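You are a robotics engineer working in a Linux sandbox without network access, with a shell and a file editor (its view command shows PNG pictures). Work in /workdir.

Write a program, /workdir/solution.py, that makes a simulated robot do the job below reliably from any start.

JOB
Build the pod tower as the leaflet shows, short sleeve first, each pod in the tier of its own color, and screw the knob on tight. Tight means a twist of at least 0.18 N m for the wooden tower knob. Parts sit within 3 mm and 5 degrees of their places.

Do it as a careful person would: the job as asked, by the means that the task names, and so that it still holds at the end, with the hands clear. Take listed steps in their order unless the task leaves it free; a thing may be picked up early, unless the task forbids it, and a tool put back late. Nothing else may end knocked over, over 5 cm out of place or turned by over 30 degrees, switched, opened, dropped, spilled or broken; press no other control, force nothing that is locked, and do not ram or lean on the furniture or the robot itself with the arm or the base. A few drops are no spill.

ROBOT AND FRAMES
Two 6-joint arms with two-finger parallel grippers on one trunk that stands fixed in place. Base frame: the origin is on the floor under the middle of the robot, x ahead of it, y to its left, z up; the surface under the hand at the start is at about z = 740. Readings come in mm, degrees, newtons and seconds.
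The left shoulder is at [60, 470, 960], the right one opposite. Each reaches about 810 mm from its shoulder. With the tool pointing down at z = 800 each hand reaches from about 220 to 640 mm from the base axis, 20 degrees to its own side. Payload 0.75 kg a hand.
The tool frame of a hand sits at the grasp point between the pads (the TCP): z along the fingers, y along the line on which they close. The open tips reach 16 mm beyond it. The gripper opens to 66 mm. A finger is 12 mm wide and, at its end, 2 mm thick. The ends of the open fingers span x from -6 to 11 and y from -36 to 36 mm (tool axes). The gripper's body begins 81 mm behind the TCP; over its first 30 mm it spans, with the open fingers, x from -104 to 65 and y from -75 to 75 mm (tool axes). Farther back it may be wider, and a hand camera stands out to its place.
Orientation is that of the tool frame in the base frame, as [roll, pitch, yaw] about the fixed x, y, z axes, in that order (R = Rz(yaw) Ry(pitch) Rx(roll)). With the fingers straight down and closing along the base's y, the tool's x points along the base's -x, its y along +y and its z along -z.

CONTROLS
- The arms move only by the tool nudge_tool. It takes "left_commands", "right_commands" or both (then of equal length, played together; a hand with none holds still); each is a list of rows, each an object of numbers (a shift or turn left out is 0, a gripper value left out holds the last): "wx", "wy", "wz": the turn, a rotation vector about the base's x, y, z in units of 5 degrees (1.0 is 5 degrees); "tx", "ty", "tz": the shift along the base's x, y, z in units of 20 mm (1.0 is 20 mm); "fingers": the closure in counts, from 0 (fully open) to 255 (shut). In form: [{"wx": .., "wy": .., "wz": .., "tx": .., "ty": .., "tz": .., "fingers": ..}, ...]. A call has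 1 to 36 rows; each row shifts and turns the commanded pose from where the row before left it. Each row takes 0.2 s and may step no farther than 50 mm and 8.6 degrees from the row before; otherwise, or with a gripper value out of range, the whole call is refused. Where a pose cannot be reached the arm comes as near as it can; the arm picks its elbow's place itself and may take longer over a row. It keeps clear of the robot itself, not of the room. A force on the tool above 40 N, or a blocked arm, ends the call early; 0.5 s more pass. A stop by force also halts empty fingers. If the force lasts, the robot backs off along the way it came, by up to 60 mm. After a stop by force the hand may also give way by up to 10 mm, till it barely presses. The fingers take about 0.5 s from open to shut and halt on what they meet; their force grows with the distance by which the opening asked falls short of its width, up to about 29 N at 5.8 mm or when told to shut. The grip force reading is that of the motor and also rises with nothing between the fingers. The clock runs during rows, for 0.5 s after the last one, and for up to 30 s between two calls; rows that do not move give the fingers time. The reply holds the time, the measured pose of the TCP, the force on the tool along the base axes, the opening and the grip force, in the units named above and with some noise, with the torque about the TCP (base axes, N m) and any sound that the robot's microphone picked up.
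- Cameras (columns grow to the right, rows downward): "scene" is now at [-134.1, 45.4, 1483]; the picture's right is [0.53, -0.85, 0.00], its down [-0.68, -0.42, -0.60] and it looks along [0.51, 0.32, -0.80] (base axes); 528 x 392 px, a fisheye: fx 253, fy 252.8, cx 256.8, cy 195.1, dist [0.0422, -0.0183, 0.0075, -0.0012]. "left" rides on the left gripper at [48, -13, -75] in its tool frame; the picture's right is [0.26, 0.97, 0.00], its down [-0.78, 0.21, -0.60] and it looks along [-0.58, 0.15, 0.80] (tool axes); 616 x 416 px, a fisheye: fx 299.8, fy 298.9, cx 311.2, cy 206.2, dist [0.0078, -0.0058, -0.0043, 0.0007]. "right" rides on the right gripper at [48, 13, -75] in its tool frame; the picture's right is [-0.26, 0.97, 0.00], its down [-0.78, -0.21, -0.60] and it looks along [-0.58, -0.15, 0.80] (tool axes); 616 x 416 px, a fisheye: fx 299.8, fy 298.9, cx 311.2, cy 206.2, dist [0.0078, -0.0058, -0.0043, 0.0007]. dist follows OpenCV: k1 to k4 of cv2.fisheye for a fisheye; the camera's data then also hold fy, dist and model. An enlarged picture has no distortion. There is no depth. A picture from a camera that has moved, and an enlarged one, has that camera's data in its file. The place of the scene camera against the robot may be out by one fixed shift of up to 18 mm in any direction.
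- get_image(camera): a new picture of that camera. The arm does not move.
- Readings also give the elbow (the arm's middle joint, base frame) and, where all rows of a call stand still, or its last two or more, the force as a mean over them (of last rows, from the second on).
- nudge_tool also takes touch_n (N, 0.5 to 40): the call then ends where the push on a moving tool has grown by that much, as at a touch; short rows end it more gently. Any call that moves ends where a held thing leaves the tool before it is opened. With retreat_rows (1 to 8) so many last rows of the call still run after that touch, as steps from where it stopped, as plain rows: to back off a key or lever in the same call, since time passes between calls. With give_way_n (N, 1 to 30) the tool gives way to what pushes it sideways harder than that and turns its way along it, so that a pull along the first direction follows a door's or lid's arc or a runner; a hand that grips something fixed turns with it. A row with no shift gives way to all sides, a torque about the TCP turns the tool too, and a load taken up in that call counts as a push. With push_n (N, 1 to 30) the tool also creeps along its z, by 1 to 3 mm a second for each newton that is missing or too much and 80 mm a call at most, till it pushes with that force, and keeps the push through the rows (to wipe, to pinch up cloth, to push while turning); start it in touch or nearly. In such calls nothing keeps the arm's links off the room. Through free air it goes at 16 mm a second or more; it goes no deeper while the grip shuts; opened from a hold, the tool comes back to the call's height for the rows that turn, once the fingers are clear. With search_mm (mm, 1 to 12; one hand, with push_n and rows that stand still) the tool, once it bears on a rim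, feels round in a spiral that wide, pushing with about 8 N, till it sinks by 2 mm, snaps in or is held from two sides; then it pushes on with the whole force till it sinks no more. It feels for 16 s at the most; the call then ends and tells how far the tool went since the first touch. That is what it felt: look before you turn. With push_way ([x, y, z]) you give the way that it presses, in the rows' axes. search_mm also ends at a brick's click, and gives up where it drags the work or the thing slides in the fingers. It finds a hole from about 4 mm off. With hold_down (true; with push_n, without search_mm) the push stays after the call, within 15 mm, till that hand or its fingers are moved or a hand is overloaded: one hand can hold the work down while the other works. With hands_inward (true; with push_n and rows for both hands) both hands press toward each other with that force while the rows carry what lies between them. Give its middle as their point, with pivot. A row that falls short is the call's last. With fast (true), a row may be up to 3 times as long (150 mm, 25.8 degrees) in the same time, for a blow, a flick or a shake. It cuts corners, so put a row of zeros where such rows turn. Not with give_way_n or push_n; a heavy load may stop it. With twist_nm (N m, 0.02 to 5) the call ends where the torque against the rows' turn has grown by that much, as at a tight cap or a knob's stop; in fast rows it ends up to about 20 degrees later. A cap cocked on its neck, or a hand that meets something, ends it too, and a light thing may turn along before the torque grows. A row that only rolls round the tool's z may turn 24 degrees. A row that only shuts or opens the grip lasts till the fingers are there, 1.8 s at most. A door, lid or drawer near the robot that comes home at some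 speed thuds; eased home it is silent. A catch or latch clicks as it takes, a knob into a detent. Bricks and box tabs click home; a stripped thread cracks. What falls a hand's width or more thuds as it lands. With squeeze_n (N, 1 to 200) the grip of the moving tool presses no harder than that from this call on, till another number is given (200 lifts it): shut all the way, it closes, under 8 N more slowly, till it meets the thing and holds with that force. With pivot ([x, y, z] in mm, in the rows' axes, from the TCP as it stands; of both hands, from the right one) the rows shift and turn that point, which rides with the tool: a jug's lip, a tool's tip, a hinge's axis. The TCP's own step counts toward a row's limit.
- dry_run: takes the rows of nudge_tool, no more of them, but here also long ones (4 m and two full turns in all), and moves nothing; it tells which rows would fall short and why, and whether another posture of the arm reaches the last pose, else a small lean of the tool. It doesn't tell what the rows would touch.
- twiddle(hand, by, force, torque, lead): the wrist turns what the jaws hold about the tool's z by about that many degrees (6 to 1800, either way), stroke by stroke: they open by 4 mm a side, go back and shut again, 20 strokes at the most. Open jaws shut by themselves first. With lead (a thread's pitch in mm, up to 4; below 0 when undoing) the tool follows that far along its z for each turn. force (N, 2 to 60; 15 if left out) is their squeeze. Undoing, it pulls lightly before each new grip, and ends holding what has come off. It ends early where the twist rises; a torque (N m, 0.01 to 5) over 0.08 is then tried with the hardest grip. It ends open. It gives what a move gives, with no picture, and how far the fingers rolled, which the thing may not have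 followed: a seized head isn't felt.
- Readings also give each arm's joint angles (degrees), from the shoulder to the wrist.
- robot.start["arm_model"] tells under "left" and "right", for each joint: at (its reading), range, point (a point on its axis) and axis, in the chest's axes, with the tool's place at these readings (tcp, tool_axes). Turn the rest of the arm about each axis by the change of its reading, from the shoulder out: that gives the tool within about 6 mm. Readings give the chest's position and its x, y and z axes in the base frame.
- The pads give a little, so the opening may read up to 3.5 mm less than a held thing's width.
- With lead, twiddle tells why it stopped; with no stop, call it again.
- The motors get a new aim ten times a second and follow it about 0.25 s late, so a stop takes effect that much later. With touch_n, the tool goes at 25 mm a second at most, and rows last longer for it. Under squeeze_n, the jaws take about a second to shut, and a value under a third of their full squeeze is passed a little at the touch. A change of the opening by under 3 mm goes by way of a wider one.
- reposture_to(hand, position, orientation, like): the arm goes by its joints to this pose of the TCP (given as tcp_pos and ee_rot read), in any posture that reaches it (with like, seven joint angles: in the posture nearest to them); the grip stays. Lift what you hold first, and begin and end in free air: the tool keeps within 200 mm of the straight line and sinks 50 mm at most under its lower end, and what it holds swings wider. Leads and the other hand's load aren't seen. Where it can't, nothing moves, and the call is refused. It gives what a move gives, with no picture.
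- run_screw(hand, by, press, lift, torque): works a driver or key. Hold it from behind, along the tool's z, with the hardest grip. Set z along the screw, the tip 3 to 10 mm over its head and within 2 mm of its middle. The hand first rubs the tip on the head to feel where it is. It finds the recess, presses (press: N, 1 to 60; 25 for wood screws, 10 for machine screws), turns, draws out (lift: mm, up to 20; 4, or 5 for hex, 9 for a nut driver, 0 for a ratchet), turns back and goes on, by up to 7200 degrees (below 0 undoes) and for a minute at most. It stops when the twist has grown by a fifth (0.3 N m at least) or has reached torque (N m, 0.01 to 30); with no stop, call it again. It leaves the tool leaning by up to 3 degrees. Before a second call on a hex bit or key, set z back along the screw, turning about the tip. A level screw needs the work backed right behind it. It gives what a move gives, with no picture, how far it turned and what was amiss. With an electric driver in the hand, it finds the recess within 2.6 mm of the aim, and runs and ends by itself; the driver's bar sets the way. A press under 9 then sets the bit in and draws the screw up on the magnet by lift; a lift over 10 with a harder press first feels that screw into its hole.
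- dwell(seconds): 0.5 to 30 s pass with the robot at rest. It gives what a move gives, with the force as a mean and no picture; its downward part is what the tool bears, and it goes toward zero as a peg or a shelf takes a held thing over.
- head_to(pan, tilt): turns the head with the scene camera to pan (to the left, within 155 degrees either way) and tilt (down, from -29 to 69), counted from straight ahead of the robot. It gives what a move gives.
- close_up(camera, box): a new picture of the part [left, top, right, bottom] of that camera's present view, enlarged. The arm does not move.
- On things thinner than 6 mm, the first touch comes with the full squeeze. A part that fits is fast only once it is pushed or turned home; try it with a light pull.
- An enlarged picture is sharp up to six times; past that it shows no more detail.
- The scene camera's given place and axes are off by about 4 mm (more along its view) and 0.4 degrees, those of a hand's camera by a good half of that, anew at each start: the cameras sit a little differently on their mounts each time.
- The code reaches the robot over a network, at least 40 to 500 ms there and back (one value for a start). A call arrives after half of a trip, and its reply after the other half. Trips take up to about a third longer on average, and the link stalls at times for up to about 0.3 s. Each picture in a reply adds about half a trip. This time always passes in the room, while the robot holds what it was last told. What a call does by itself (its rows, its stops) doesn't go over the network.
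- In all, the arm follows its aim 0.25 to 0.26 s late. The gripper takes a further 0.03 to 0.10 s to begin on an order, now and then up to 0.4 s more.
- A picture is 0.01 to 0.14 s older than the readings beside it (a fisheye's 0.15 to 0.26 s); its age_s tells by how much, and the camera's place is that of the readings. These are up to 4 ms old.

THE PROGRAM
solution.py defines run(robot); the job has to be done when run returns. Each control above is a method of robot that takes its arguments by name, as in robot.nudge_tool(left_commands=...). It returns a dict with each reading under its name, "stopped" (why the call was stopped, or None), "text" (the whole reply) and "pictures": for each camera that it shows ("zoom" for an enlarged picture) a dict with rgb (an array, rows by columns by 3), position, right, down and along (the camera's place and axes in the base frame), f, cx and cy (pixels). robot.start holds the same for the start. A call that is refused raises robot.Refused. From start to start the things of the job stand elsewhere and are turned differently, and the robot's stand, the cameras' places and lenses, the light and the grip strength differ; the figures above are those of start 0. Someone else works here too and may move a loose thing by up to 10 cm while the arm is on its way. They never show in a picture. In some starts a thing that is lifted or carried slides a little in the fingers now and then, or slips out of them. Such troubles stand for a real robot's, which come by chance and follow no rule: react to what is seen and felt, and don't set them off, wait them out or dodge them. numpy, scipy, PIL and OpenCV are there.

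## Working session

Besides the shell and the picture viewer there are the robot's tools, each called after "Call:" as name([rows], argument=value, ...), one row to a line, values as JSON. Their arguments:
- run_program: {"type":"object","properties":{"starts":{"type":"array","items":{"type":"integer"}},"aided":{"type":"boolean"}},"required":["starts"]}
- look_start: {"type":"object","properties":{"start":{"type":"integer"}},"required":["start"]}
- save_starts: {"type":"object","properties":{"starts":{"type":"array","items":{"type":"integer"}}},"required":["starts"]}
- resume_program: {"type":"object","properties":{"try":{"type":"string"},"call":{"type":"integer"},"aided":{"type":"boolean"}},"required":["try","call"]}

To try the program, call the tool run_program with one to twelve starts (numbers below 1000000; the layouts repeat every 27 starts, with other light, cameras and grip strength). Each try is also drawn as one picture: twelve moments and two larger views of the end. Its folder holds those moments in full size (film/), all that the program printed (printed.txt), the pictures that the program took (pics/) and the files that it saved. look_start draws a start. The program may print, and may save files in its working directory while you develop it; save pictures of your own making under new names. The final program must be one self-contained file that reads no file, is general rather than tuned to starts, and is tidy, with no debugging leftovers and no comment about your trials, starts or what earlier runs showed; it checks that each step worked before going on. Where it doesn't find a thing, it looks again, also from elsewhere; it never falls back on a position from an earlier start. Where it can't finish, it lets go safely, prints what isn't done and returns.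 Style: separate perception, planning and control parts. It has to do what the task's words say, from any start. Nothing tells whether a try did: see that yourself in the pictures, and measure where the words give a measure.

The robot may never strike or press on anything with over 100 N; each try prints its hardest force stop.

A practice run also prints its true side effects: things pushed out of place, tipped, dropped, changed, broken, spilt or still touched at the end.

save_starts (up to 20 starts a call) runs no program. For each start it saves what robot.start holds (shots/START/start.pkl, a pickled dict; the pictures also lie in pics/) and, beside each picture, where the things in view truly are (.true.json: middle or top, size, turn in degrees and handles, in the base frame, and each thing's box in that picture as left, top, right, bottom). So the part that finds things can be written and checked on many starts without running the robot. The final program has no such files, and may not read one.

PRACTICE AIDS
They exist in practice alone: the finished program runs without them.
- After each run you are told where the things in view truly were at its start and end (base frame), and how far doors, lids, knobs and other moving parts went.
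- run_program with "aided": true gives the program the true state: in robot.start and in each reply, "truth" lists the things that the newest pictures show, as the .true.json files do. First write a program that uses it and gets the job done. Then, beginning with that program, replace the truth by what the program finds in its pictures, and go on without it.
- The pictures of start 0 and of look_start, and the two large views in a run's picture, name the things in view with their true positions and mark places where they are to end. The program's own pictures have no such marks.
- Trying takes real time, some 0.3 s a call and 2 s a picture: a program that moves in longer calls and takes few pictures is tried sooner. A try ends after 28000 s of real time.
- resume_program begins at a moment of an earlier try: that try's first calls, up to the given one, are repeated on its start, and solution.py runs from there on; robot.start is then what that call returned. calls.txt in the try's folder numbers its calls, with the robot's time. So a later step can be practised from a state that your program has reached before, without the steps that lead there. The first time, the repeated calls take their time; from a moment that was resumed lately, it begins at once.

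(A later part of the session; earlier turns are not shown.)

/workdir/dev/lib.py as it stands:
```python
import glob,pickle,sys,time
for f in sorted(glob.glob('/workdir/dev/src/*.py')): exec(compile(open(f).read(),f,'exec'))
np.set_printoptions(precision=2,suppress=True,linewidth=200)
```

```bash
cd /workdir; cat dev/src/60_arm.py dev/dbg.py dev/dl.py
```

```text
# ======================================================================================
# Control: moving the soft arms
# ======================================================================================

TOUCH = 12.0  # N


def eased(seconds):
    """Shares of the way at the end of each row, for a soft start and stop."""
    count = max(1, int(np.ceil(seconds / 0.2)))
    if count < 3:
        return np.arange(1, count + 1) / count
    steps = np.r_[0.3, 0.7, np.ones(count - 1), 0.7, 0.3, 0.1]
    return np.cumsum(steps) / steps.sum()


class Arm:
    """Drives one arm along joint paths, making up for the lag that weight and friction cause."""

    def __init__(self, robot, hand):
        self.robot, self.hand = robot, hand
        self.model = ArmModel(hand)
        self.slack = np.zeros(6)  # how far the joints' aims lie from where they would rest without friction
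        self.load = None  # the held part, in the tool's frame
        self.note(robot.start)

    def note(self, reply):
        self.reply = reply
        axes = Rotation.from_euler("xyz", reply[self.hand + "_ee_rot"], degrees=True).as_matrix()
        told = np.delete(reply[self.hand + "_joint angles"], 2)
        solved = inverse(self.hand, Pose(reply[self.hand + "_tcp_pos"], axes))
        self.q = solved if abs(solved - told).max() < 1 else told
        self.opening = reply[self.hand + "_grip_width"]
        self.twist = reply[self.hand + "_ft_torque"][2]

    @property
    def tool(self):
        return self.model.tool(self.q)

    def sag(self, q):
        """How far the joints' aims lie above the readings under the arm's own weight."""
        elbow, wrist, tool = arm_points(self.hand, q)
        out = rz(-SIDE[self.hand] * q[0])[:, 0]
        hand = wrist + 0.4 * (tool.p - wrist)
        levers = np.array([wrist - SHOULDER[self.hand], hand - elbow]) @ out / 1000
        return np.array([0, -2.6 * levers[0], -1.5 * levers[1], 0, 0, 0])

    def play(self, q):
        """How far a moving joint lags behind its aim; the shoulder's friction grows with its load."""
        return np.array([0.12, max(0.3, -0.55 * self.sag(q)[1]), 0.33, 0.07, 0.07, 0.0])

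    def rows_along(self, path):
        """Rows that take the readings through the path, and the joints' aims and slack after them."""
        aim = self.q + self.sag(self.q) + self.slack
        pose, before, rows = forward(self.hand, aim), self.q, []
        slack = np.clip(self.slack, -self.play(self.q), self.play(self.q))
        for q in path:
            moving = abs(q - before) > 0.04
            slack = np.where(moving, self.play(q) * np.sign(q - before), slack)
            aim = q + self.sag(q) + slack
            ahead = forward(self.hand, aim)
            shift, spin = ahead.p - pose.p, turn_of(ahead.R @ pose.R.T)
            parts = int(max(norm(shift) / 48, norm(spin) / 8.2)) + 1
            values = np.r_[shift / 20, spin / 5] / parts
            rows += [dict(zip(("tx", "ty", "tz", "wx", "wy", "wz"), values.tolist())) for _ in range(parts)]
            before, pose = np.where(moving, q, before), ahead
        return rows, aim, slack

    def follow(self, path, rest=0, contact=False, **options):
        """Runs along a joint path; tells whether it got through without a stop."""
        if not np.isfinite(path).all():
            return False
        rows, aim, slack = self.rows_along(path)
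        rows += [{"tx": 0.0} for _ in range(rest)]
        before = self.q
        for first in range(0, len(rows), 36):
            self.note(self.robot.nudge_tool(**{self.hand + "_commands": rows[first:first + 36]}, **options))
            if self.reply["stopped"] or any("out of reach" in key for key in self.reply):
                self.slack = np.zeros(6)
                return False
        self.slack = aim - self.q - self.sag(self.q)
        if not contact:
            dragged = (abs(self.q - before) > 0.12) & ((self.q - before) * slack > 0)
            self.slack = np.where(dragged, slack, np.clip(self.slack, -self.play(self.q), self.play(self.q)))
        return True

    def swing(self, corners, speed=200.0):
        """Goes through a list of joint angles along straight lines in joint space."""
        path = []
        for a, b in zip([self.q, *corners], corners):
            places = np.array([forward(self.hand, q).p for q in np.linspace(a, b, 7)])
            seconds = max(norm(np.diff(places, axis=0)).sum() / speed, abs(b - a).max() / (0.18 * speed))
            path += [a + share * (b - a) for share in eased(seconds) if seconds > 0]
        return self.follow(path, rest=1)

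    def line(self, goal, speed=80.0, **options):
        """Takes the tool along a straight line to a true pose."""
        start = self.tool
        seconds = max(norm(goal.p - start.p) / speed, norm(turn_of(goal.R @ start.R.T)) / (0.25 * speed))
        return self.follow([self.model.joints(start.toward(goal, share)) for share in eased(seconds)], **options)

    def miss(self, goal, point):
        """The way from a point of the tool to where it is with the tool at the goal."""
        return goal.to_world(point) - self.tool.to_world(point)

    def steer(self, miss, point, drop=0.0):
        """Lowers the wrist, and takes a point of the tool sideways by the wrist's own joints, which stick least."""
        wrist = self.tool.to_world([0, 0, -WRIST_TO_TCP])
        swing = np.degrees(0.9 * np.cross(UP, miss) / (self.tool.to_world(point) - wrist)[2])
        return self.follow([self.model.joints(nudge(Pose(wrist), [0, 0, -drop, *swing]) @ self.tool)])

    def settle(self, goal, point, tolerance):
        """Corrects the pose until the readings put that point of the tool at the goal, or at least near it."""
        for _ in range(9):
            miss, crooked = self.miss(goal, point), norm(turn_of(goal.R @ self.tool.R.T))
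            roughly = norm(miss[:2]) < 3 and abs(miss[2]) < 1.7 and crooked < 1.8
            if roughly and norm(miss[:2]) < tolerance:
                return True
            if not (self.steer(miss, point) if roughly else self.line(goal, 25)):
                return False
        miss, crooked = self.miss(goal, point), norm(turn_of(goal.R @ self.tool.R.T))
        return norm(miss[:2]) < 2 * tolerance and abs(miss[2]) < 3.2 and crooked < 4

    def glide(self, goal, point, tolerance, steps=10):
        """Brings a point of the tool down to the goal in short steps, so that no big joint has to turn back."""
        for step in range(steps + 1):
            miss = self.miss(goal, point)
            if norm(miss[:2]) < tolerance * (1 + step / steps) and miss[2] > -1:
                return True
            if step == steps or norm(miss[:2]) > 7 or not self.steer(miss, point, np.clip(-miss[2], 0, 3)):
                break
        return False

    def lower(self, goal, allowance):
        """Goes down gently to a pose, or till it meets something; tells whether it got to within the allowance."""
        for beyond in (0, 4, 7):
            free = self.line(goal.shifted(-beyond * UP), 25, contact=True, touch_n=TOUCH)
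            if self.tool.p[2] - goal.p[2] < allowance:
                return True
            if not free:
                break
        return False

    def relax(self):
        """Stops pushing against whatever the hand touches."""
        self.follow([self.q])

    def fingers(self, opening):
        count = float(np.clip(255 * (1 - opening / FULL_OPENING), 0, 255))
        self.note(self.robot.nudge_tool(**{self.hand + "_commands": [{"fingers": count}]}))


# ---------------- development wrapper ----------------
import pickle, time, traceback, os
np.set_printoptions(precision=1, suppress=True, linewidth=220)
NM={'pod tower foot':'foot','short spacer sleeve':'short sleeve','long spacer sleeve':'long sleeve','red tower tier':'red tier','green tower tier':'green tier','dark roast pod':'red pod','decaf pod':'green pod','brass ferrule':'ferrule','wooden tower knob':'knob'}
class D: fumble=None; fumbles=0; n=0; t=0; truth={}; f=None; depth=0; b=None; last=None; dumps=0; t0=time.time()
def log(*a):
    if D.f is None: D.f=open('log.txt','w')
    print('%4d %5.0f '%(D.n,D.t)+'  '*D.depth+' '.join(str(x) for x in a),file=D.f,flush=True)
class Proxy:
    def __init__(s,r): s.r=r; s.start=r.start; s.Refused=r.Refused; D.last=r.start
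    def __getattr__(s,name):
        f=getattr(s.r,name)
        def g(**kw):
            drop=False
            if name=='nudge_tool' and D.fumble is not None and D.b:
                key=[k for k in kw if k.endswith('_commands')][0]; rows=kw[key]; arm=D.b.arms[key[:-9]]
                if arm.load and len(rows)>6 and len(kw)==1:
                    if D.fumble<len(rows):
                        k=D.fumble; rows=[dict(x) for x in rows[:k+2]]; rows[k]['fingers']=float(max(0,255*(1-(arm.load.shape.width+22)/66)))
                        kw={key:rows+[{'tx':0.}]*3+[{'fingers':255.}]}; drop=True; D.fumble=None
                    else: D.fumble-=len(rows)
            try: r=f(**kw)
            except s.r.Refused as e:
                log('REFUSED',name,e); raise
            if D.t>LIMIT: raise Stuck('dev time limit')
            D.n+=1; D.t=r.get('t',D.t); D.last=r
            if 'truth' in r and r.get('pictures'): D.truth=r['truth']
            if drop: r['stopped']='FUMBLE at %s'%np.array(r[arm.hand+'_tcp_pos'])
            if r.get('stopped'): log('STOP',r['stopped'])
            for k in r:
                if 'reach' in k or 'sound' in k or 'heard' in k: log('NOTE',k,r[k])
            return r
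        return g
def tr(kind,near):
    c=[t for t in (D.truth or []) if NM.get(t['name'])==kind]
    if not c: return None
    return min(c,key=lambda t:norm(np.array(t['centre'])-near))
def cmp(part):
    t=tr(part.kind,part.middle)
    if t is None: return ''
    d=part.middle-np.array(t['centre'])
    if part.kind=='foot': d[2]=0
    if part.kind=='foot': d=(part.pose.to_world([0,0,POST_TOP])-[*t['centre'][:2],909])
    return 'err %s'%d+(' yaw %.1f'%wrap(part.pose.yaw-t['yaw'],90) if part.shape.square else '')+(' lean %.1f/%.0f'%(part.pose.lean,t.get('tilt',0)) if part.pose.lean>0.5 or t.get('tilt') else '')
def show(x):
    if isinstance(x,Arm): return x.hand
    if isinstance(x,Part): return '%s@%s'%(x.kind,x.pose.p)
    if isinstance(x,Pose): return 'P%s t%.0f'%(x.p,180-x.lean)
    if isinstance(x,Transfer): return 'T(%s tilt%.0f cost%.1f %s)'%(show(x.part),180-(x.part.pose@x.grip).lean,x.cost,show(x.placing))
    if isinstance(x,Placing): return 'Pl(%s %s %s rel%d)'%(x.hand,x.seat.on,x.goal.p,x.release)
    if isinstance(x,Site): return 'Site(%s %s %s)'%(x.pose.p,x.hand,[p.kind for p in x.blockers])
    if isinstance(x,(list,tuple)): return '['+' '.join(show(y) for y in x[:4])+']'
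    if isinstance(x,(float,np.floating)): return '%.2f'%x
    if isinstance(x,np.ndarray) and x.size<9: return str(x)
    if isinstance(x,(str,int,bool,np.bool_,type(None))): return str(x)
    return type(x).__name__
def trace(owner,name,after=None,enter=True):
    f=getattr(owner,name) if owner else globals()[name]
    def g(*a,**k):
        args=a[1:] if owner and owner is not Arm else a
        head=name+' '+(' '.join(show(x) for x in args) if enter else show(args[1]) if name=='sight_part' else '')
        if enter: log(head)
        D.depth+=1; c=time.process_time()
        try: r=f(*a,**k)
        finally: D.depth-=1
        t=after and after(a,r); c=time.process_time()-c
        if t is not None and t is not False and t is not np.False_: log('=>' if enter else head+' =>',t,'(%.0fs)'%c if c>2 else '')
        return r
    if owner: setattr(owner,name,g)
    else: globals()[name]=g
def dump(name,obj):
    pickle.dump(obj,open('%s_%04d.pkl'%(name,D.n),'wb'))
def lite(v): return (v.camera,[(p.kind,p.pose,None if p.kind!='fingers' else p.shape) for p in v.screens])
def flat(parts): return [(p.kind,p.pose) for p in parts]
def after_survey(a,r):
    b=a[0]; w=b.world
    s='tower %d loose %d missing %s'%(len(w.tower),len(w.loose),w.missing(b.loads))
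    if D.truth and w.tower:
        s+=' | foot '+cmp(w.foot)+' skews %s'%['%.1f/%s'%(w.skew(p),tr(p.kind,p.middle) and tr('foot',p.middle) and wrap(tr(p.kind,p.middle)['yaw']-tr('foot',p.middle)['yaw'],90)) for p in w.tower[1:] if p.shape.square]
        bad=[(p.kind,cmp(p)) for p in w.loose if tr(p.kind,p.middle) and norm(p.middle-tr(p.kind,p.middle)['centre'])>10]
        if bad: s+=' | BAD %s'%bad
        for k in set(w.missing(b.loads)): s+=' | TRUE %s %s'%(k,[(t['centre'],t.get('tilt')) for t in D.truth if NM.get(t['name'])==k and all(norm(p.middle-t['centre'])>12 for p in w.parts if p.kind==k)])
        s+=''.join(' | FALLEN %s lean %.0f'%(show(p),p.pose.lean) for p in w.loose if p.pose.lean>5)
    save_state(b)
    return s
def save_state(b):
    w=b.world
    st=dict(n=D.n,models={h:a.model.__dict__ for h,a in b.arms.items()},corr=b.eyes.correction,tower=flat(w.tower),loose=flat(w.loose),table=np.packbits(w.table),shape=w.table.shape,
        clutter=(w.clutter/20).astype(np.uint8),loads={h:(a.load and (a.load.kind,a.load.pose)) for h,a in b.arms.items()},
        misc={k:v for k,v in b.__dict__.items() if isinstance(v,(int,float,bool,np.bool_))})
    import gzip; gzip.open('state_%04d.pkl.gz'%D.n,'wb',compresslevel=1).write(pickle.dumps(plain(st)))
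def plain(x):
    if isinstance(x,Pose): return ('POSE',x.p,x.R)
    if isinstance(x,Part): return ('PART',x.kind,plain(x.pose),[s.corners for s in x.shape.solids] if x.kind=='fingers' else None)
    if isinstance(x,Camera): return ('CAM',plain(x.__dict__))
    if isinstance(x,Sight): return ('VIEW',plain(x.camera),plain(x.screens))
    if isinstance(x,World): return ('WORLD',x.table,(x.clutter/20).astype(np.uint8),plain(x.tower),plain(x.loose))
    if isinstance(x,dict): return {k:plain(v) for k,v in x.items()}
    if isinstance(x,list): return [plain(v) for v in x]
    if isinstance(x,tuple): return tuple(plain(v) for v in x)
    return x
def unplain(x):
    if isinstance(x,tuple) and x and isinstance(x[0],str):
        if x[0]=='POSE': return Pose(x[1],x[2])
        if x[0]=='PART':
            if x[3] is None: return Part(x[1],unplain(x[2]))
            return fingers_at(unplain(x[2]),2*abs(x[3][0][:,1]).min()-(len(x[3])>2))
        if x[0]=='CAM':
            c=Camera.__new__(Camera); c.__dict__.update(unplain(x[1])); return c
        if x[0]=='VIEW': return View(unplain(x[1]),unplain(x[2]))
        if x[0]=='WORLD': return World(x[1],x[2].astype(np.float32)*20,unplain(x[3]),unplain(x[4]))
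    if isinstance(x,dict): return {k:unplain(v) for k,v in x.items()}
    if isinstance(x,list): return [unplain(v) for v in x]
    if isinstance(x,tuple): return tuple(unplain(v) for v in x)
    return x
def keep(name,a,r):
    if KEEP: pickle.dump(plain((a,r,D.truth)),open('%s_%04d.pkl'%(name,D.n),'wb'))
    return ''
FUMBLE={}; MAXF=5; LIMIT=2200; KEEP=True; MOVES=[]
def install():
    for n in ('pick','place','drag','turn_knob','seek','resume_knob','catch_thread'):
        if hasattr(Builder,n): trace(Builder,n)
    trace(Builder,'survey',after_survey,False); trace(Builder,'set_up',after_survey,False)
    for n in ('stroke','tighten'): trace(Builder,n,lambda a,r:'%s twist %.2f q5 %.0f z %.1f'%(r,a[1].twist,a[1].q[5],a[1].tool.p[2]),False)
    trace(Arm,'settle',lambda a,r:'%s miss %s'%(r,-a[0].miss(a[1],a[2])),False)
    trace(Arm,'glide',lambda a,r:'%s miss %s'%(r,-a[0].miss(a[1],a[2])),False)
    trace(Arm,'lower',lambda a,r:'%s miss %s F %s'%(r,a[0].tool.p-a[1].p,a[0].reply[a[0].hand+'_ft_force']),False)
    trace(Arm,'fingers',lambda a,r:a[1]==0 and a[0].opening,False)
    trace(None,'choose_site',lambda a,r:show(r),False)
    trace(None,'sight_part',lambda a,r:'%.2f moved %s %s'%(r[1],r[0].pose.p-a[1].pose.p,cmp(r[0]))+keep('part',a,r),False)
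    trace(None,'sight_load',lambda a,r:'%.2f moved %s turned %s %s'%(r[1],r[0].middle-a[2].middle,turn_of(r[0].pose.R@a[2].pose.R.T),cmp(r[0].moved(a[1])))+keep('load',a,r),False)
    trace(None,'sight_tower',lambda a,r:'%.2f tip moved %s yaw %.1f %s'%(r[1],r[0].to_world(a[1].tip)-a[1].tip,r[0].yaw,cmp(a[2].moved(r[0])))+keep('tower',a,r),False)
    trace(None,'seating',lambda a,r:r[1]>0.4 and '%.2f moved %s yaw %.1f %s'%(r[1],r[0].pose.p-a[2].pose.p,wrap(r[0].pose.yaw-a[2].pose.yaw,90),cmp(r[0])),False)
    pk=Builder.pick
    def pick(s,plan):
        D.fumble=None; pk(s,plan)
        rng=np.random.default_rng(int(abs(s.arms['left'].q[0])*1e4+D.n))
        if rng.random()<FUMBLE.get(plan.part.kind.split()[-1],0) and plan.part.pose.lean<5 and D.fumbles<MAXF: D.fumble=int(rng.integers(2,32)); D.fumbles+=1
    Builder.pick=pick
    for n in ('plan_relay','plan_setting_down'): trace(None,n,lambda a,r:show(r),False)
    trace(Builder,'straighten')
    fo=Arm.follow
    def follow(s,path,rest=0,contact=False,**o):
        if not np.isfinite(path).all(): log('NAN PATH'); return False
        q0=s.q; _,aim,slack=s.rows_along(path); r=fo(s,path,rest,contact,**o)
        if len(path)==1 and contact and rest==2 or len(path)==0: log('creep q5 %.1f twist %.2f'%(s.q[5],s.twist))
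        MOVES.append((D.n,s.hand,q0,np.array(path),aim,slack,s.q,contact,s.load and s.load.kind,rest,r,s.reply[s.hand+'_ft_force'],s.reply[s.hand+'_ft_torque'])); return r
    Arm.follow=follow
    init=Builder.__init__
    def new(s,*a): init(s,*a); D.b=s
    Builder.__init__=new
    si=Setback.__init__
    def sinit(s,*a): si(s,*a); log('SETBACK',*a)
    Setback.__init__=sinit
def load_state(b,path):
    import gzip; st=unplain(pickle.loads(gzip.open(path).read())); D.n=st['n']
    for h,a in b.arms.items():
        a.model.__dict__.update(st['models'][h]); a.load=st['loads'][h] and Part(*st['loads'][h])
    b.eyes.correction=st['corr']; b.__dict__.update(st['misc'])
    b.believe(World(np.unpackbits(st['table'])[:np.prod(st['shape'])].reshape(st['shape'])>0,st['clutter'].astype(np.float32)*20,[Part(*p) for p in st['tower']],[Part(*p) for p in st['loose']]))
    return st
RESUME=None
_run=run
def run(robot):
    install()
    if RESUME:
        def set_up(b): b.eyes.face_table(); load_state(b,RESUME); b.eyes.scene()
        Builder.set_up=set_up
    try: _run(Proxy(robot))
    except Exception:
        log(traceback.format_exc()); print(traceback.format_exc()[-700:])
    pickle.dump(MOVES,open('moves.pkl','wb'))
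    log('END real %.0f cpu %.0f'%(time.time()-D.t0,time.process_time()))
exec(open('/workdir/dev/lib.py').read())
exec(open('/workdir/dev/dbg.py').read().split("RESUME=None")[0])
def ld(f): return unplain(pickle.load(open(f,'rb')))
def over(view,sets,k=2,crop=None):
    im=cv2.resize(np.clip((view.camera.rgb/255.)**0.7*255,0,255).astype(np.uint8),None,fx=k,fy=k,interpolation=cv2.INTER_CUBIC)
    allp=[]
    for parts,col in sets:
        px=view.edges(parts)[1]; allp.append(px)
        for u in px: cv2.circle(im,tuple((((u+0.5)*k-0.5)*16).astype(int).tolist()),18,col,-1,cv2.LINE_AA,4)
    if crop:
        px=np.concatenate(allp)*k; c=(px.min(0)+px.max(0))/2; h=int(np.ptp(px,axis=0).max()/2+crop)
        im=cv2.getRectSubPix(im,(2*h,2*h),tuple(c.tolist()))
    return im
def sheet(ims,ncol,w,out='/tmp/o.png'):
    ims=[cv2.resize(i,(w,int(w*i.shape[0]/i.shape[1])),interpolation=cv2.INTER_AREA) for i in ims]; h=max(i.shape[0] for i in ims)
    S=np.zeros((h*((len(ims)+ncol-1)//ncol),w*ncol,3),np.uint8)
    for n,i in enumerate(ims): S[n//ncol*h:n//ncol*h+i.shape[0],n%ncol*w:n%ncol*w+w]=i
    cv2.imwrite(out,S[...,::-1])
def label(im,t):
    s=im.shape[1]/400; cv2.putText(im,t,(5,int(18*s)),0,0.55*s,(255,255,0),max(1,int(s)),cv2.LINE_AA); return im
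import json,gzip,os
def pic(f):
    d=json.load(open(f[:-4]+'.json')); d['rgb']=cv2.imread(f)[...,::-1].copy(); return d
def state(run,n):
    st=unplain(pickle.loads(gzip.open('/workdir/runs/%s/state_%04d.pkl.gz'%(run,n)).read()))
    st['world']=World(np.unpackbits(st['table'])[:np.prod(st['shape'])].reshape(st['shape'])>0,st['clutter'].astype(np.float32)*20,[Part(*p) for p in st['tower']],[Part(*p) for p in st['loose']])
    ms={}
    for h in HANDS: ms[h]=ArmModel(h); ms[h].__dict__.update(st['models'][h])
    st['models']=ms
    return st
def states(run): return sorted(int(f[-11:-7]) for f in glob.glob('/workdir/runs/%s/state_*'%run))
def scene_at(run,n):
    """the mosaic of the survey that ended with state n"""
    fs=sorted(glob.glob('/workdir/runs/%s/pics/*_zoom.png'%run),key=lambda f:int(os.path.basename(f).split('_')[0]))
    fs=[f for f in fs if json.load(open(f[:-4]+'.json'))['position'][2]>1400]
    k=states(run).index(n)+1; whole=sorted(glob.glob('/workdir/runs/%s/pics/*_scene.png'%run))[1]
    c=state(run,n)['corr']; cams=[Camera(pic(f)) for f in [whole]+fs[3*k:3*k+3]]
    return View(mosaic([t.at(c@t.told) for t in cams]))
```

```bash
cd /workdir; cat dev/src/70_build.py
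```

```text
# ======================================================================================
# Control: the steps of the job
# ======================================================================================

PARK = {hand: inverse(hand, Pose([280, 540 * SIDE[hand], 1080], TOOL_DOWN)) for hand in HANDS}
TIGHT = 0.3  # N m at the wrist, beyond its own friction
MOST_SKEW = 2.5  # how far a full tier may be turned against the foot


class Setback(Exception):
    """A step didn't work; the robot may look and try again."""


class Stuck(Exception):
    """The job can't be finished."""


def lower_end(load, tool):
    """The middle of a held part's lower face, in the tool's frame."""
    ends = load.pose.to_world([[0, 0, 0], [0, 0, load.shape.height]])
    return ends[tool.to_world(ends)[:, 2].argmin()]


def holding(arm, goal, height=0.0):
    """The tool's pose that holds the arm's load at a height over the goal."""
    return goal.shifted(height * UP) @ arm.load.pose.inv()


class Builder:
    def __init__(self, robot):
        self.arms = {hand: Arm(robot, hand) for hand in HANDS}
        self.eyes = Eyes(robot)
        self.world = self.planner = self.site = None
        self.margin = 50.0  # the room that is kept when travelling
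        self.setbacks = 0  # since the tower last grew
        self.straightenings = 0
        self.tight = False

    def believe(self, world):
        self.world = world
        self.planner = Planner(world, {hand: arm.model for hand, arm in self.arms.items()}, self.setbacks)

    @property
    def loads(self):
        return [arm.load for arm in self.arms.values() if arm.load]

    # ---- Moving -----------------------------------------------------------------------

    def require(self, arm, worked, what):
        """Raises a setback if the hand has lost its load or a move didn't work."""
        if arm.load and arm.opening < arm.load.shape.width - 7:
            kind, arm.load = arm.load.kind, None
            raise Setback(f"the {kind} slipped out of the fingers")
        if not worked:
            raise Setback(f"could not {what}")

    def travel(self, arm, q):
        self.require(arm, np.isfinite(q).all(), "reach the next pose")
        corners = self.planner.route(arm.hand, arm.q, q, arm.opening, arm.load, self.margin)
        self.require(arm, arm.swing(corners), "move freely")

    def park(self, but=None):
        for arm in self.arms.values():
            for _ in range(3):
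                if arm.hand != but and abs(arm.q - PARK[arm.hand]).max() > 5:
                    with suppress(Setback):
                        self.travel(arm, PARK[arm.hand])

    # ---- Looking ----------------------------------------------------------------------

    def set_up(self):
        """Clears the view, finds the parts and learns the arms' errors."""
        for hand, arm in self.arms.items():
            arm.swing([raised(hand, arm.q, 1080), PARK[hand]])
        self.eyes.face_table()
        scene = self.eyes.scene()
        self.believe(first_world(scene))
        pods = [part for part in self.world.loose if part.kind.endswith("pod")]
        if len(pods) < 4:
            raise Stuck("too few pods are in view")
        calibration = Calibration(scene.camera, pods)
        views = [view for arm in self.arms.values() for view in self.calibrate(arm, calibration, pods)]
        self.eyes.correction, self.margin = calibration.unpack(calibration.values)[1], 25.0
        witnesses = [View(arm.model.locate(view.camera)) for arm, view in views]
        self.believe(first_world(self.eyes.scene(), witnesses))

    def calibrate(self, arm, calibration, pods):
        """Looks at the pods from varied postures; gives the views that were of use."""
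        region = distance_to(np.any([footprint(pod.corners) for pod in pods], axis=0)) < 70
        postures = varied_lookouts(self.planner, arm.hand, self.eyes.lenses[arm.hand], calibration.lids)
        views = []
        for q in itertools.islice(postures, 14):
            with suppress(Setback):
                self.travel(arm, q)
                view = self.eyes.hand(arm)
                seen = find_parts(view, [pod.kind for pod in pods], region, spread=(8, 8, 8, 2, 2, 5))
                views += [(arm, view)] * calibration.add(arm.hand, view.camera, seen)
                for hand, model in calibration.unpack(calibration.values)[0].items():
                    self.arms[hand].model = model
            if len(views) == 7:
                break
        self.believe(self.world)
        self.park()
        if len(views) < 4:
            raise Stuck(f"the {arm.hand} hand's camera doesn't find the pods")
        return views

    def survey(self):
        """Clears the view and brings the world up to date, checking what was put on the tower last."""
        self.park()
        world = updated_world(self.eyes.scene(), self.world, self.loads)
        if world is None:
            raise Stuck("the tower is not to be seen")
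        if len(world.tower) > len(self.world.tower):
            self.setbacks = 0
        self.believe(world)

    def seek(self, kind):
        """Searches with the hands' cameras, first where the scene camera can't see or saw something strange."""
        view, points = self.eyes.scene(anew=False), level_points(10 * CELL)
        hidden = sample(view.covered_by(self.world.parts).astype(np.float32), view.camera.project(points)) > 0.5
        odds = 0.05 + hidden + (distance_to(self.world.clutter > 0) < 20)[::10, ::10]
        table = self.world.table[::10, ::10]
        for hand, q in itertools.islice(searching_lookouts(self.planner, self.eyes.lenses, points[table], odds[table]), 10):
            self.park(but=hand)
            self.travel(self.arms[hand], q)
            world = search_table(self.eyes.hand(self.arms[hand]), self.world, self.loads, BY_HAND)
            if world.missing().count(kind) < self.world.missing().count(kind):
                self.believe(world)
                return self.park()
        raise Setback(f"could not find the {kind}")

    def check_load(self, arm, also=np.zeros((0, 3))):
        """Measures how the part lies in the fingers; gives the view, which also shows the given points."""
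        load = arm.load.moved(arm.tool)
        view = self.eyes.hand(arm, np.r_[load.corners, also] if load.shape.radius < 20 else None)
        load, match = sight_load(view, arm.tool, arm.load)
        self.require(arm, match > FAIR_MATCH, f"make out the {load.kind} in the fingers")
        arm.load = load
        return view.behind([load.moved(arm.tool)])

    def take_aim(self, arm, placing):
        """Hovers over the seat and measures the load and the tower; gives the goal as the hand's camera sees it."""
        seat, views = placing.seat, []
        hover = holding(arm, placing.goal, seat.entry)
        if seat.on == "table":
            self.travel(arm, arm.model.joints(hover))
            self.check_load(arm)
            return placing.goal
        top = np.r_[ring(30, 0), ring(30, -50)] + self.world.tip
        for peek in self.planner.peeks(arm.hand, hover, arm.load, self.eyes.lenses[arm.hand]) * (seat.on != "tier"):
            self.travel(arm, arm.model.joints(peek))
            views.append(self.eyes.hand(arm, top).behind([arm.load.moved(arm.tool)]))
        self.travel(arm, arm.model.joints(hover))
        views.append(self.check_load(arm, top))
        motion, match = sight_tower([view.behind(self.world.loose) for view in views], self.world, seat.bearer)
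        self.require(arm, match > FAIR_MATCH, "find the tower where it was")
        return motion @ placing.goal

    # ---- Handling ---------------------------------------------------------------------

    def close_on(self, arm, part, grip):
        """Looks at a part from close by, moves in and grips it; gives the part as it was seen."""
        arm.fingers(wide_open(part.shape))
        self.travel(arm, arm.model.joints(backed_off(part.pose @ grip)))
        seen, match = sight_part(self.eyes.hand(arm).behind(self.world.without(part).parts), part)
        if match < FAIR_MATCH:
            if part in self.world.loose:
                self.believe(self.world.without(part))
            raise Setback(f"the {part.kind} is no longer where it was")
        tool = seen.pose @ grip
        reached = arm.line(tool.toward(backed_off(tool), 0.12), 60) and arm.settle(tool, PADS, 1.0)
        if reached:
            arm.fingers(0)
        if not reached or not -7 < arm.opening - part.shape.width < 2:
            self.let_go(arm, part.shape, backed_off(arm.tool))
            raise Setback(f"could not grip the {part.kind}")
        return seen

    def let_go(self, arm, shape, retreat):
        arm.relax()
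        arm.fingers(just_open(shape))
        arm.load = None
        arm.line(retreat)

    def pick(self, plan):
        arm, tip = self.arms[plan.placing.hand], self.world.tip
        seen = self.close_on(arm, plan.part, plan.grip)
        self.believe(self.world.without(plan.part))
        arm.load = seen.moved(arm.tool.inv())
        arm.load.pose.p[1] -= arm.load.middle[1]
        on_post = norm((seen.middle - tip)[:2]) < 8
        lift = tip[2] + HOVER - seen.pose.p[2] if on_post else LIFT
        self.require(arm, arm.line(arm.tool.shifted(lift * UP), contact=on_post), f"lift the {seen.kind}")

    def place(self, placing):
        """Takes the held part to its seat and leaves it there."""
        arm, seat = self.arms[placing.hand], placing.seat
        part = Part(arm.load.kind, seat.pose)
        goal = self.take_aim(arm, placing)
        release = self.planner.release_for(arm.hand, part.shape, holding(arm, placing.goal), seat)
        self.require(arm, release is not None, f"seat the {part.kind} as it now lies in the fingers")
        hover = holding(arm, goal, seat.entry)
        try:
            if seat.on == "table":
                self.set_down(arm, goal, release)
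            elif seat.on == "tier":
                self.sink_pod(arm, goal, release, self.world.skew(seat.bearer))
            else:
                self.thread(arm, goal, seat.entry - HOVER)
                if seat.on == "post":
                    self.slide_down(arm, holding(arm, goal, release))
                else:
                    self.catch_thread(arm, goal.shifted((seat.entry - HOVER) * UP).p)
        except Setback:
            arm.line(arm.tool.shifted((hover.p[2] - arm.tool.p[2]) * UP), 50, contact=True)
            raise
        if seat.on == "thread":
            self.turn_knob(arm, arm.load.moved(arm.tool))
        else:
            self.let_go(arm, part.shape, arm.tool.shifted((hover.p[2] - arm.tool.p[2]) * UP))
        self.believe(replace(self.world, loose=self.world.loose + [part]) if seat.on == "table"
                     else replace(self.world, unsure=[part]))

    def set_down(self, arm, goal, release):
        lined_up = arm.settle(holding(arm, goal, release + 20), arm.load.middle, 2.5)
        self.require(arm, lined_up and arm.lower(holding(arm, goal, release - 1), 2.5), f"set the {arm.load.kind} down")

    def sink_pod(self, arm, goal, release, skew):
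        """Lowers a pod into its hole, drawing a tier that is turned against the foot straight with it."""
        middle = arm.load.middle
        self.require(arm, arm.settle(holding(arm, goal, POD_BODY + 8), middle, 1.5), "line up the pod")
        straight = nudge(self.world.foot.pose, [0, 0, 0, 0, 0, -np.clip(1.2 * skew, -6, 6)])
        low = holding(arm, Pose(straight.to_world(goal.p), goal.R), release)
        self.require(arm, arm.lower(low.shifted(6 * UP), 5), "lower the pod into its hole")
        arm.glide(low, middle, 0.6, steps=4)
        self.require(arm, arm.tool.p[2] < low.p[2] + 8, "lower the pod into its hole")

    def thread(self, arm, goal, tip):
        """Slips the held part's hole over the stud, whose tip is that high over the goal."""
        load, hole = arm.load, lower_end(arm.load, arm.tool)
        lined_up = arm.line(holding(arm, goal, tip + 11), 25) and arm.glide(holding(arm, goal, tip + 3), hole, load.shape.aim)
        self.require(arm, lined_up, f"line up the {load.kind}")
        way = arm.miss(holding(arm, goal, tip - (5 if load.kind == "knob" else 9)), hole)[2]
        self.require(arm, arm.lower(arm.tool.shifted(way * UP), 4.5), f"get the {load.kind} over the stud")
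        self.check_load(arm)
        self.require(arm, norm(lower_end(arm.load, arm.tool) - hole) < 4, f"get the {load.kind} over the stud")

    def slide_down(self, arm, low):
        """Takes a threaded part down the post, easing it back and a little aside where it binds."""
        for aside in [np.zeros(3), *ring(1.0, count=4)]:
            if arm.lower(low.shifted(aside), 6):
                return
            self.require(arm, arm.line(arm.tool.shifted(5 * UP), 25, contact=True), f"free the {arm.load.kind}")
        self.require(arm, False, f"slide the {arm.load.kind} down the post")

    def drag(self, site):
        """Slides the foot to the site by its post."""
        arm, foot = self.arms[site.hand], self.world.foot
        self.close_on(arm, foot, foot.pose.inv() @ site.tool)
        start, shift = arm.tool, site.pose.p - foot.pose.p
        arm.line(start.shifted(shift + DRAG_LAG * unit(shift) + UP), 40, contact=True)
        moved = (arm.tool.p - start.p) * [1, 1, 0]
        arm.relax()
        arm.fingers(wide_open(foot.shape))
        arm.line(backed_off(arm.tool))
        self.believe(replace(self.world, tower=[part.moved(Pose(moved)) for part in self.world.tower]))

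    # ---- The knob ---------------------------------------------------------------------

    def stroke(self, arm, axis):
        """Turns the gripped knob as far as the wrist goes; tells whether it turned freely all the way."""
        start, angle = arm.tool, STROKE + arm.q[5] * SIDE[arm.hand]
        shares = np.linspace(0, 1, int(abs(angle) / 8) + 2)[1:]
        path = [arm.model.joints(nudge(Pose(axis), [0, 0, -3 - s, 0, 0, -angle * s]) @ start) for s in shares]
        return arm.follow(path, contact=True, twist_nm=0.2)

    def catch_thread(self, arm, tip):
        """Gives the knob its first turn, and checks that the stud has drawn it in."""
        self.stroke(arm, tip)
        self.check_load(arm)
        self.require(arm, arm.load.moved(arm.tool).pose.p[2] < tip[2] - 4, "catch the thread with the knob")

    def tighten(self, arm, friction):
        """Leans on the knob by degrees; tells whether the twist has grown to tight."""
        for lead in (3, 4, 5, 5.5, 6, 6, 6.5, 6.5, 7, 7, 7, 7):
            if arm.q[5] * SIDE[arm.hand] < -STROKE - 5:
                break
            arm.follow([arm.q - [0, 0, 0, 0, 0, lead * SIDE[arm.hand]]], rest=2, contact=True)
            if arm.twist > TIGHT + friction:
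                arm.follow([], rest=2, contact=True)
                if arm.twist > TIGHT + friction - 0.04:
                    return True
        return False

    def turn_knob(self, arm, knob):
        """Screws the knob down, stroke by stroke, until it is tight; starts at it and ends over it."""
        shape, frictions = knob.shape, [0.04]
        for _ in range(16):
            arm.relax()
            arm.fingers(just_open(shape) + 3)
            arm.load = None
            arm.swing([np.r_[arm.q[:5], STROKE * SIDE[arm.hand]]], 400)
            knob, match = sight_part(self.eyes.hand(arm), knob.at(Pose(knob.pose.p)))
            grip = Pose(knob.pose.p + (shape.pinch + PADS[2]) * UP, tool_axes(arm.tool.yaw + 180, 0))
            if match < FAIR_MATCH or not arm.settle(grip, PADS, 0.7):
                break
            arm.fingers(0)
            if self.stroke(arm, knob.pose.p):
                frictions.append(arm.twist)
            elif self.tighten(arm, np.clip(np.median(frictions), 0, 0.1)):
                self.tight = True
                break
        self.let_go(arm, shape, arm.tool.shifted(40 * UP))

    def resume_knob(self):
        """Goes back to a knob that is on the stud but not yet tight."""
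        knob = self.world.tower[-1]
        self.believe(replace(self.world.without(knob), unsure=[knob]))
        arm = self.arms[HANDS[spans(knob.pose.p).argmin()]]
        over = Pose(knob.pose.p + (knob.shape.pinch + PADS[2] + 40) * UP, TOOL_DOWN)
        arm.fingers(wide_open(knob.shape))
        self.travel(arm, np.r_[arm.model.joints(over)[:5], STROKE * SIDE[arm.hand]])
        self.require(arm, arm.line(Pose(over.p - 40 * UP, arm.tool.R), 40), "reach the knob")
        self.turn_knob(arm, knob)

    # ---- The whole job ----------------------------------------------------------------

    def move(self, plan, what):
        if plan is None:
            raise Setback(f"found no way to {what}")
        self.pick(plan)
        self.place(plan.placing)

    def unload(self, arm, to_tower):
        """Places a part that is still in the hand: on the tower if it may and can go there, else on the table."""
        placing = to_tower and self.planner.placing(arm.hand, arm.load.shape, arm.load.pose.inv(), tower_seats(self.world))
        placing = placing or plan_setting_down(self.planner, arm.hand, arm.load, self.site or present_site(self.world))
        if placing is None:
            raise Stuck(f"found no place to put the {arm.load.kind} down")
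        self.place(placing)

    def prepare(self):
        """Takes one step toward a site with all parts within reach of it; tells whether one was needed."""
        self.site = site = choose_site(self.planner)
        if site is None:
            raise Stuck("found no site within reach for the tower")
        if site.blockers:
            self.move(plan_relay(self.planner, site.blockers[0], site, True), f"clear the {site.blockers[0].kind} away")
        elif site.hand:
            self.drag(site)
        else:
            plans = (plan_relay(self.planner, part, site) for part in self.world.loose if not ready(self.planner, part, site))
            plan = next(filter(None, plans), None)
            if plan is None:
                self.site = None
                return False
            self.move(plan, "hand a part over")
        return True

    def straighten(self, tier):
        """Takes a pod out of a tier that is turned against the foot, and draws the tier straight by putting it back."""
        self.straightenings += 1
        worlds = [replace(self.world.without(pod), loose=[pod, *self.world.loose]) for pod in layer_of(tier, self.world.tower)[1:]]
        plans = [(self.planner.given(world).transfer(world.loose[:1], tower_seats(world)), world) for world in worlds]
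        plan, world = min(plans, key=lambda option: option[0].cost if option[0] else np.inf)
        if plan:
            self.believe(world)
            self.move(plan, f"straighten the {tier.kind}")

    def fetch(self, kind):
        """Brings a part of the kind to the tower, or at least a step nearer to it."""
        if all(part.kind != kind for part in self.world.loose):
            self.seek(kind)
        parts = [part for part in self.world.loose if part.kind == kind]
        relays = (plan_relay(self.planner, part, present_site(self.world), anywhere)
                  for anywhere in (False, True) for part in parts)
        self.move(self.planner.transfer(parts, tower_seats(self.world)) or next(filter(None, relays), None), f"move the {kind}")

    def next_step(self):
        """Does the one thing that is needed next."""
        world = self.world
        if not world.tower:
            return self.seek("foot")
        kind, _ = world.open_seats()
        for arm in self.arms.values():
            if arm.load:
                return self.unload(arm, arm.load.kind == kind and self.site is None and self.setbacks % 3)
        if kind is None:
            return self.resume_knob()
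        if len(world.tower) == 1 and self.prepare():
            return None
        top = world.tower[-1]
        if top.kind.endswith("pod") and kind != top.kind and self.straightenings < 4:
            tier = layer_of(top, world.tower)[0]
            if abs(world.skew(tier)) > MOST_SKEW:
                return self.straighten(tier)
        return self.fetch(kind)

    def build(self):
        self.set_up()
        for _ in range(80):
            if self.tight and len(self.world.tower) == len(ALL_KINDS):
                return
            try:
                self.next_step()
            except Setback as setback:
                print(f"Setback: {setback}.")
                self.setbacks += 1
                if self.setbacks > 7:
                    raise Stuck(str(setback)) from setback
            self.survey()
        raise Stuck("too many steps were needed")

    def give_up(self):
        """Puts down whatever is held and withdraws; gives the steps that aren't done."""
        if self.world is None:
            return ["all"]
        for arm in self.arms.values():
            for _ in range(3):
                with suppress(Setback, Stuck):
                    if arm.load:
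                        self.unload(arm, False)
            if arm.load:
                above = arm.tool
                arm.lower(above.shifted((TABLE - arm.load.moved(above).corners[:, 2].min()) * UP), 2)
                self.let_go(arm, arm.load.shape, above)
        self.park()
        placed = Counter(part.kind for part in self.world.tower)
        return [kind for kind, _, seats in STEPS if placed[kind] < len(seats)] + ["tightening the knob"] * (not self.tight)


def run(robot):
    builder = Builder(robot)
    try:
        builder.build()
        print("The tower is built and the knob is tight.")
    except (Stuck, robot.Refused) as reason:
        print(f"Stopped: {reason}. Not done: {', '.join(builder.give_up())}.")
```

```bash
cd /workdir; ls runs | tail -20; du -sh runs; df -h /workdir /tmp | cat; cat dev/lib.py | head -40; ls dev
```

```text
024_start2
025_start1
025_start2
025_start3
025_start4
025_start5
025_start6
026_start4
027_start10
027_start11
027_start12
027_start13
027_start14
027_start15
027_start2
027_start4
027_start6
027_start7
027_start8
027_start9
2.5G	runs
Filesystem      Size  Used Avail Use% Mounted on
/dev/vda        252G  4.1G   78G   5% /
/dev/vda        252G  4.1G   78G   5% /
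import glob,pickle,sys,time
for f in sorted(glob.glob('/workdir/dev/src/*.py')): exec(compile(open(f).read(),f,'exec'))
np.set_printoptions(precision=2,suppress=True,linewidth=200)
an1.py
an2.py
an3.py
an4.py
base.py
cal22.py
dbg.py
dl.py
e1.py
e2.py
e3.py
e4.py
lib.py
src
v1.py
v10.py
v2.py
v3.py
v4.py
v5.py
v6.py
v7.py
v8.py
v9.py
x1.py
x2.py
x3.py
x4.py
x5.py
```

```bash
cd /workdir; grep -h "survey" runs/027_start6/log.txt | cut -c1-170 | tail -14; echo; grep -h "survey" runs/027_start15/log.txt | cut -c1-170 | tail -12; cat dev/v10.py | head -60
```

```text
 397   941 survey  => tower 8 loose 7 missing [] | foot err [-1.4 -3.2  0. ] yaw 0.7 skews ['0.9/2.0'] 
 419   988 survey  => tower 8 loose 7 missing [] | foot err [-1.3 -3.2  0. ] yaw 0.7 skews ['0.9/2.0'] 
 438  1031 survey  => tower 8 loose 7 missing [] | foot err [-1.3 -3.2  0. ] yaw 0.6 skews ['0.9/2.0'] 
 461  1079 survey  => tower 8 loose 7 missing [] | foot err [-1.3 -3.2  0. ] yaw 0.6 skews ['0.9/2.0'] 
 480  1117 survey  => tower 8 loose 7 missing [] | foot err [-1.3 -3.2  0. ] yaw 0.4 skews ['1.2/2.0'] 
 500  1157 survey  => tower 8 loose 7 missing [] | foot err [-1.3 -3.2  0. ] yaw 0.7 skews ['0.9/2.0'] 
 519  1195 survey  => tower 8 loose 7 missing [] | foot err [-1.4 -3.2  0. ] yaw 0.5 skews ['1.0/2.0'] 
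 537  1236 survey  => tower 8 loose 7 missing [] | foot err [-1.3 -3.2  0. ] yaw 0.8 skews ['0.9/2.0'] 
 565  1290 survey  => tower 9 loose 6 missing [] | foot err [-2.2 -2.8  0. ] yaw 0.3 skews ['1.9/2.0', '0.2/0.0'] 
 591  1335 survey  => tower 10 loose 5 missing [] | foot err [-1.8 -2.5  0. ] yaw 0.2 skews ['1.6/2.0', '0.5/0.0'] 
 618  1381 survey  => tower 11 loose 4 missing [] | foot err [-2.  -2.4  0. ] yaw 0.5 skews ['1.5/2.0', '-0.7/0.0'] 
 641  1430 survey  => tower 12 loose 3 missing [] | foot err [-2.  -2.5  0.1] yaw 0.2 skews ['1.3/2.0', '-0.2/0.0'] 
 664  1475 survey  => tower 13 loose 2 missing [] | foot err [-2.1 -2.5  0.3] yaw -0.1 skews ['1.2/2.0', '0.1/0.0'] 
 696  1529 survey  => tower 14 loose 1 missing [] | foot err [-2.3 -2.5  0.8] yaw -0.0 skews ['0.7/2.0', '-0.1/0.0'] 

 270   796 survey  => tower 6 loose 8 missing ['knob'] | foot err [ 0.1 -0.3 -0. ] yaw 0.4 skews ['-0.3/-1.0'] | TRUE knob [([400.0, -420.0, 760.0], 134)] (7s)
 290   849 survey  => tower 7 loose 7 missing ['knob'] | foot err [ 0.2 -0.2 -0. ] yaw 0.7 skews ['-0.6/-1.0'] | TRUE knob [([400.0, -420.0, 760.0], 134)] (6s)
 317   914 survey  => tower 8 loose 6 missing ['knob'] | foot err [ 0.2 -0.2 -0. ] yaw 0.6 skews ['-0.6/-1.0'] | TRUE knob [([400.0, -420.0, 760.0], 134)] (7s)
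 346   990 survey  => tower 9 loose 5 missing ['knob'] | foot err [ 0.2 -0.  -0. ] yaw 0.8 skews ['-0.4/-1.0', '-0.1/0.0'] | TRUE knob [([400.0, -420.0, 760.0], 134)] (7s
 366  1044 survey  => tower 10 loose 4 missing ['knob'] | foot err [ 0.2 -0.1  0. ] yaw 0.8 skews ['-0.4/-1.0', '0.1/0.0'] | TRUE knob [([400.0, -420.0, 760.0], 134)] (7s
 390  1107 survey  => tower 11 loose 3 missing ['knob'] | foot err [ 0.2 -0.2  0. ] yaw 0.6 skews ['-0.2/-1.0', '-0.2/0.0'] | TRUE knob [([400.0, -420.0, 760.0], 134)] (7
 417  1170 survey  => tower 12 loose 2 missing ['knob'] | foot err [ 0.2 -0.1  0. ] yaw 0.7 skews ['-0.3/-1.0', '-0.2/0.0'] | TRUE knob [([400.0, -420.0, 760.0], 134)] (6
 444  1230 survey  => tower 13 loose 1 missing ['knob'] | foot err [ 0.3 -0.3  0. ] yaw 0.7 skews ['-0.3/-1.0', '-0.2/0.0'] | TRUE knob [([400.0, -420.0, 760.0], 134)] (6
 471  1288 survey  => tower 14 loose 0 missing ['knob'] | foot err [ 0.2 -0.3  0. ] yaw 0.7 skews ['-0.3/-1.0', '-0.2/0.0'] | TRUE knob [([400.0, -420.0, 760.0], 134)] (6
 501  1401 survey  => tower 14 loose 0 missing ['knob'] | foot err [ 0.3 -0.3  0. ] yaw 0.8 skews ['-0.3/-1.0', '-0.3/0.0'] | TRUE knob [([400.0, -420.0, 760.0], 134)] (7
 531  1515 survey  => tower 14 loose 0 missing ['knob'] | foot err [ 0.2 -0.3  0. ] yaw 0.8 skews ['-0.4/-1.0', '-0.3/0.0'] | TRUE knob [([400.0, -420.0, 760.0], 134)] (7
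 561  1630 survey  => tower 14 loose 0 missing ['knob'] | foot err [ 0.2 -0.3  0. ] yaw 0.7 skews ['-0.4/-1.0', '-0.4/0.0'] | TRUE knob [([400.0, -420.0, 760.0], 134)] (6
# offline checks: peeks at the failed places, relays for fallen and far parts
exec(open('/workdir/dev/dl.py').read())
lens={h:Camera(pic('/workdir/start0/pics/000_%s.png'%h)) for h in HANDS}
for run,n in (('025_start6',149),('025_start4',319),('025_start4',100),('025_start4',70),('025_start4',270)):
    st=state(run,n); w=st['world']; pl=Planner(w,st['models']); kind=w.open_seats()[0]
    t=time.time(); p=pl.transfer([x for x in w.loose if x.kind==kind],tower_seats(w)); t1=time.time()
    load=Part(kind,p.grip.inv()); hover=p.placing.goal.shifted(p.placing.seat.entry*UP)@p.grip
    pk=pl.given(w.without(p.part)).peeks(p.placing.hand,hover,load,lens[p.placing.hand])
    print(run,show(p),'%.1fs'%(t1-t),[x.p-hover.p for x in pk],'%.1fs'%(time.time()-t1))
for run,n,kind in (('025_start6',286,'red pod'),('025_start4',439,'green pod'),('025_start4',439,'knob')):
    st=state(run,n); w=st['world']
    if kind=='knob': w=w.ahead('knob',w.foot.pose)
    for i in range(4):
        pl=Planner(w,st['models']); part=[p for p in w.loose if p.kind==kind][-1]; t=time.time()
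        p=pl.transfer([part],tower_seats(w)) or plan_relay(pl,part,present_site(w))
        print(run,p and show(p),p and 'lean %.0f place tilt %.0f'%(p.placing.goal.lean,180-(p.placing.goal@p.grip).lean),'%.1fs'%(time.time()-t))
        if not p or p.placing.seat.on!='table': break
        w=replace(w.without(part),loose=w.without(part).loose+[Part(kind,p.placing.seat.pose)])
for n0,n in ((404,439),(416,439),(439,442),(379,404)):
    w=state('025_start4',n0)['world']; v=scene_at('025_start4',n); t=time.time()
    tw=track_tower(v.behind(w.loose),w.tower,[]); w=replace(w,tower=tw); print(n0,n,[round(w.skew(p),1) for p in tw if p.shape.square],tw[0].pose.yaw,'%.1fs'%(time.time()-t))
st=state('025_start4',439); w=st['world']; pl=Planner(w,st['models']); v=scene_at('025_start4',439); points=level_points(10*CELL)
hidden = sample(v.covered_by(w.parts).astype(np.float32), v.camera.project(points)) > 0.5
odds = 0.05 + hidden + (distance_to(w.clutter > 0) < 20)[::10, ::10]; table=w.table[::10,::10]; t=time.time()
for hand,q in itertools.islice(searching_lookouts(pl,lens,points[table],odds[table]),10): print(hand,show(pl.models[hand].tool(q)),'%.1fs'%(time.time()-t))
```

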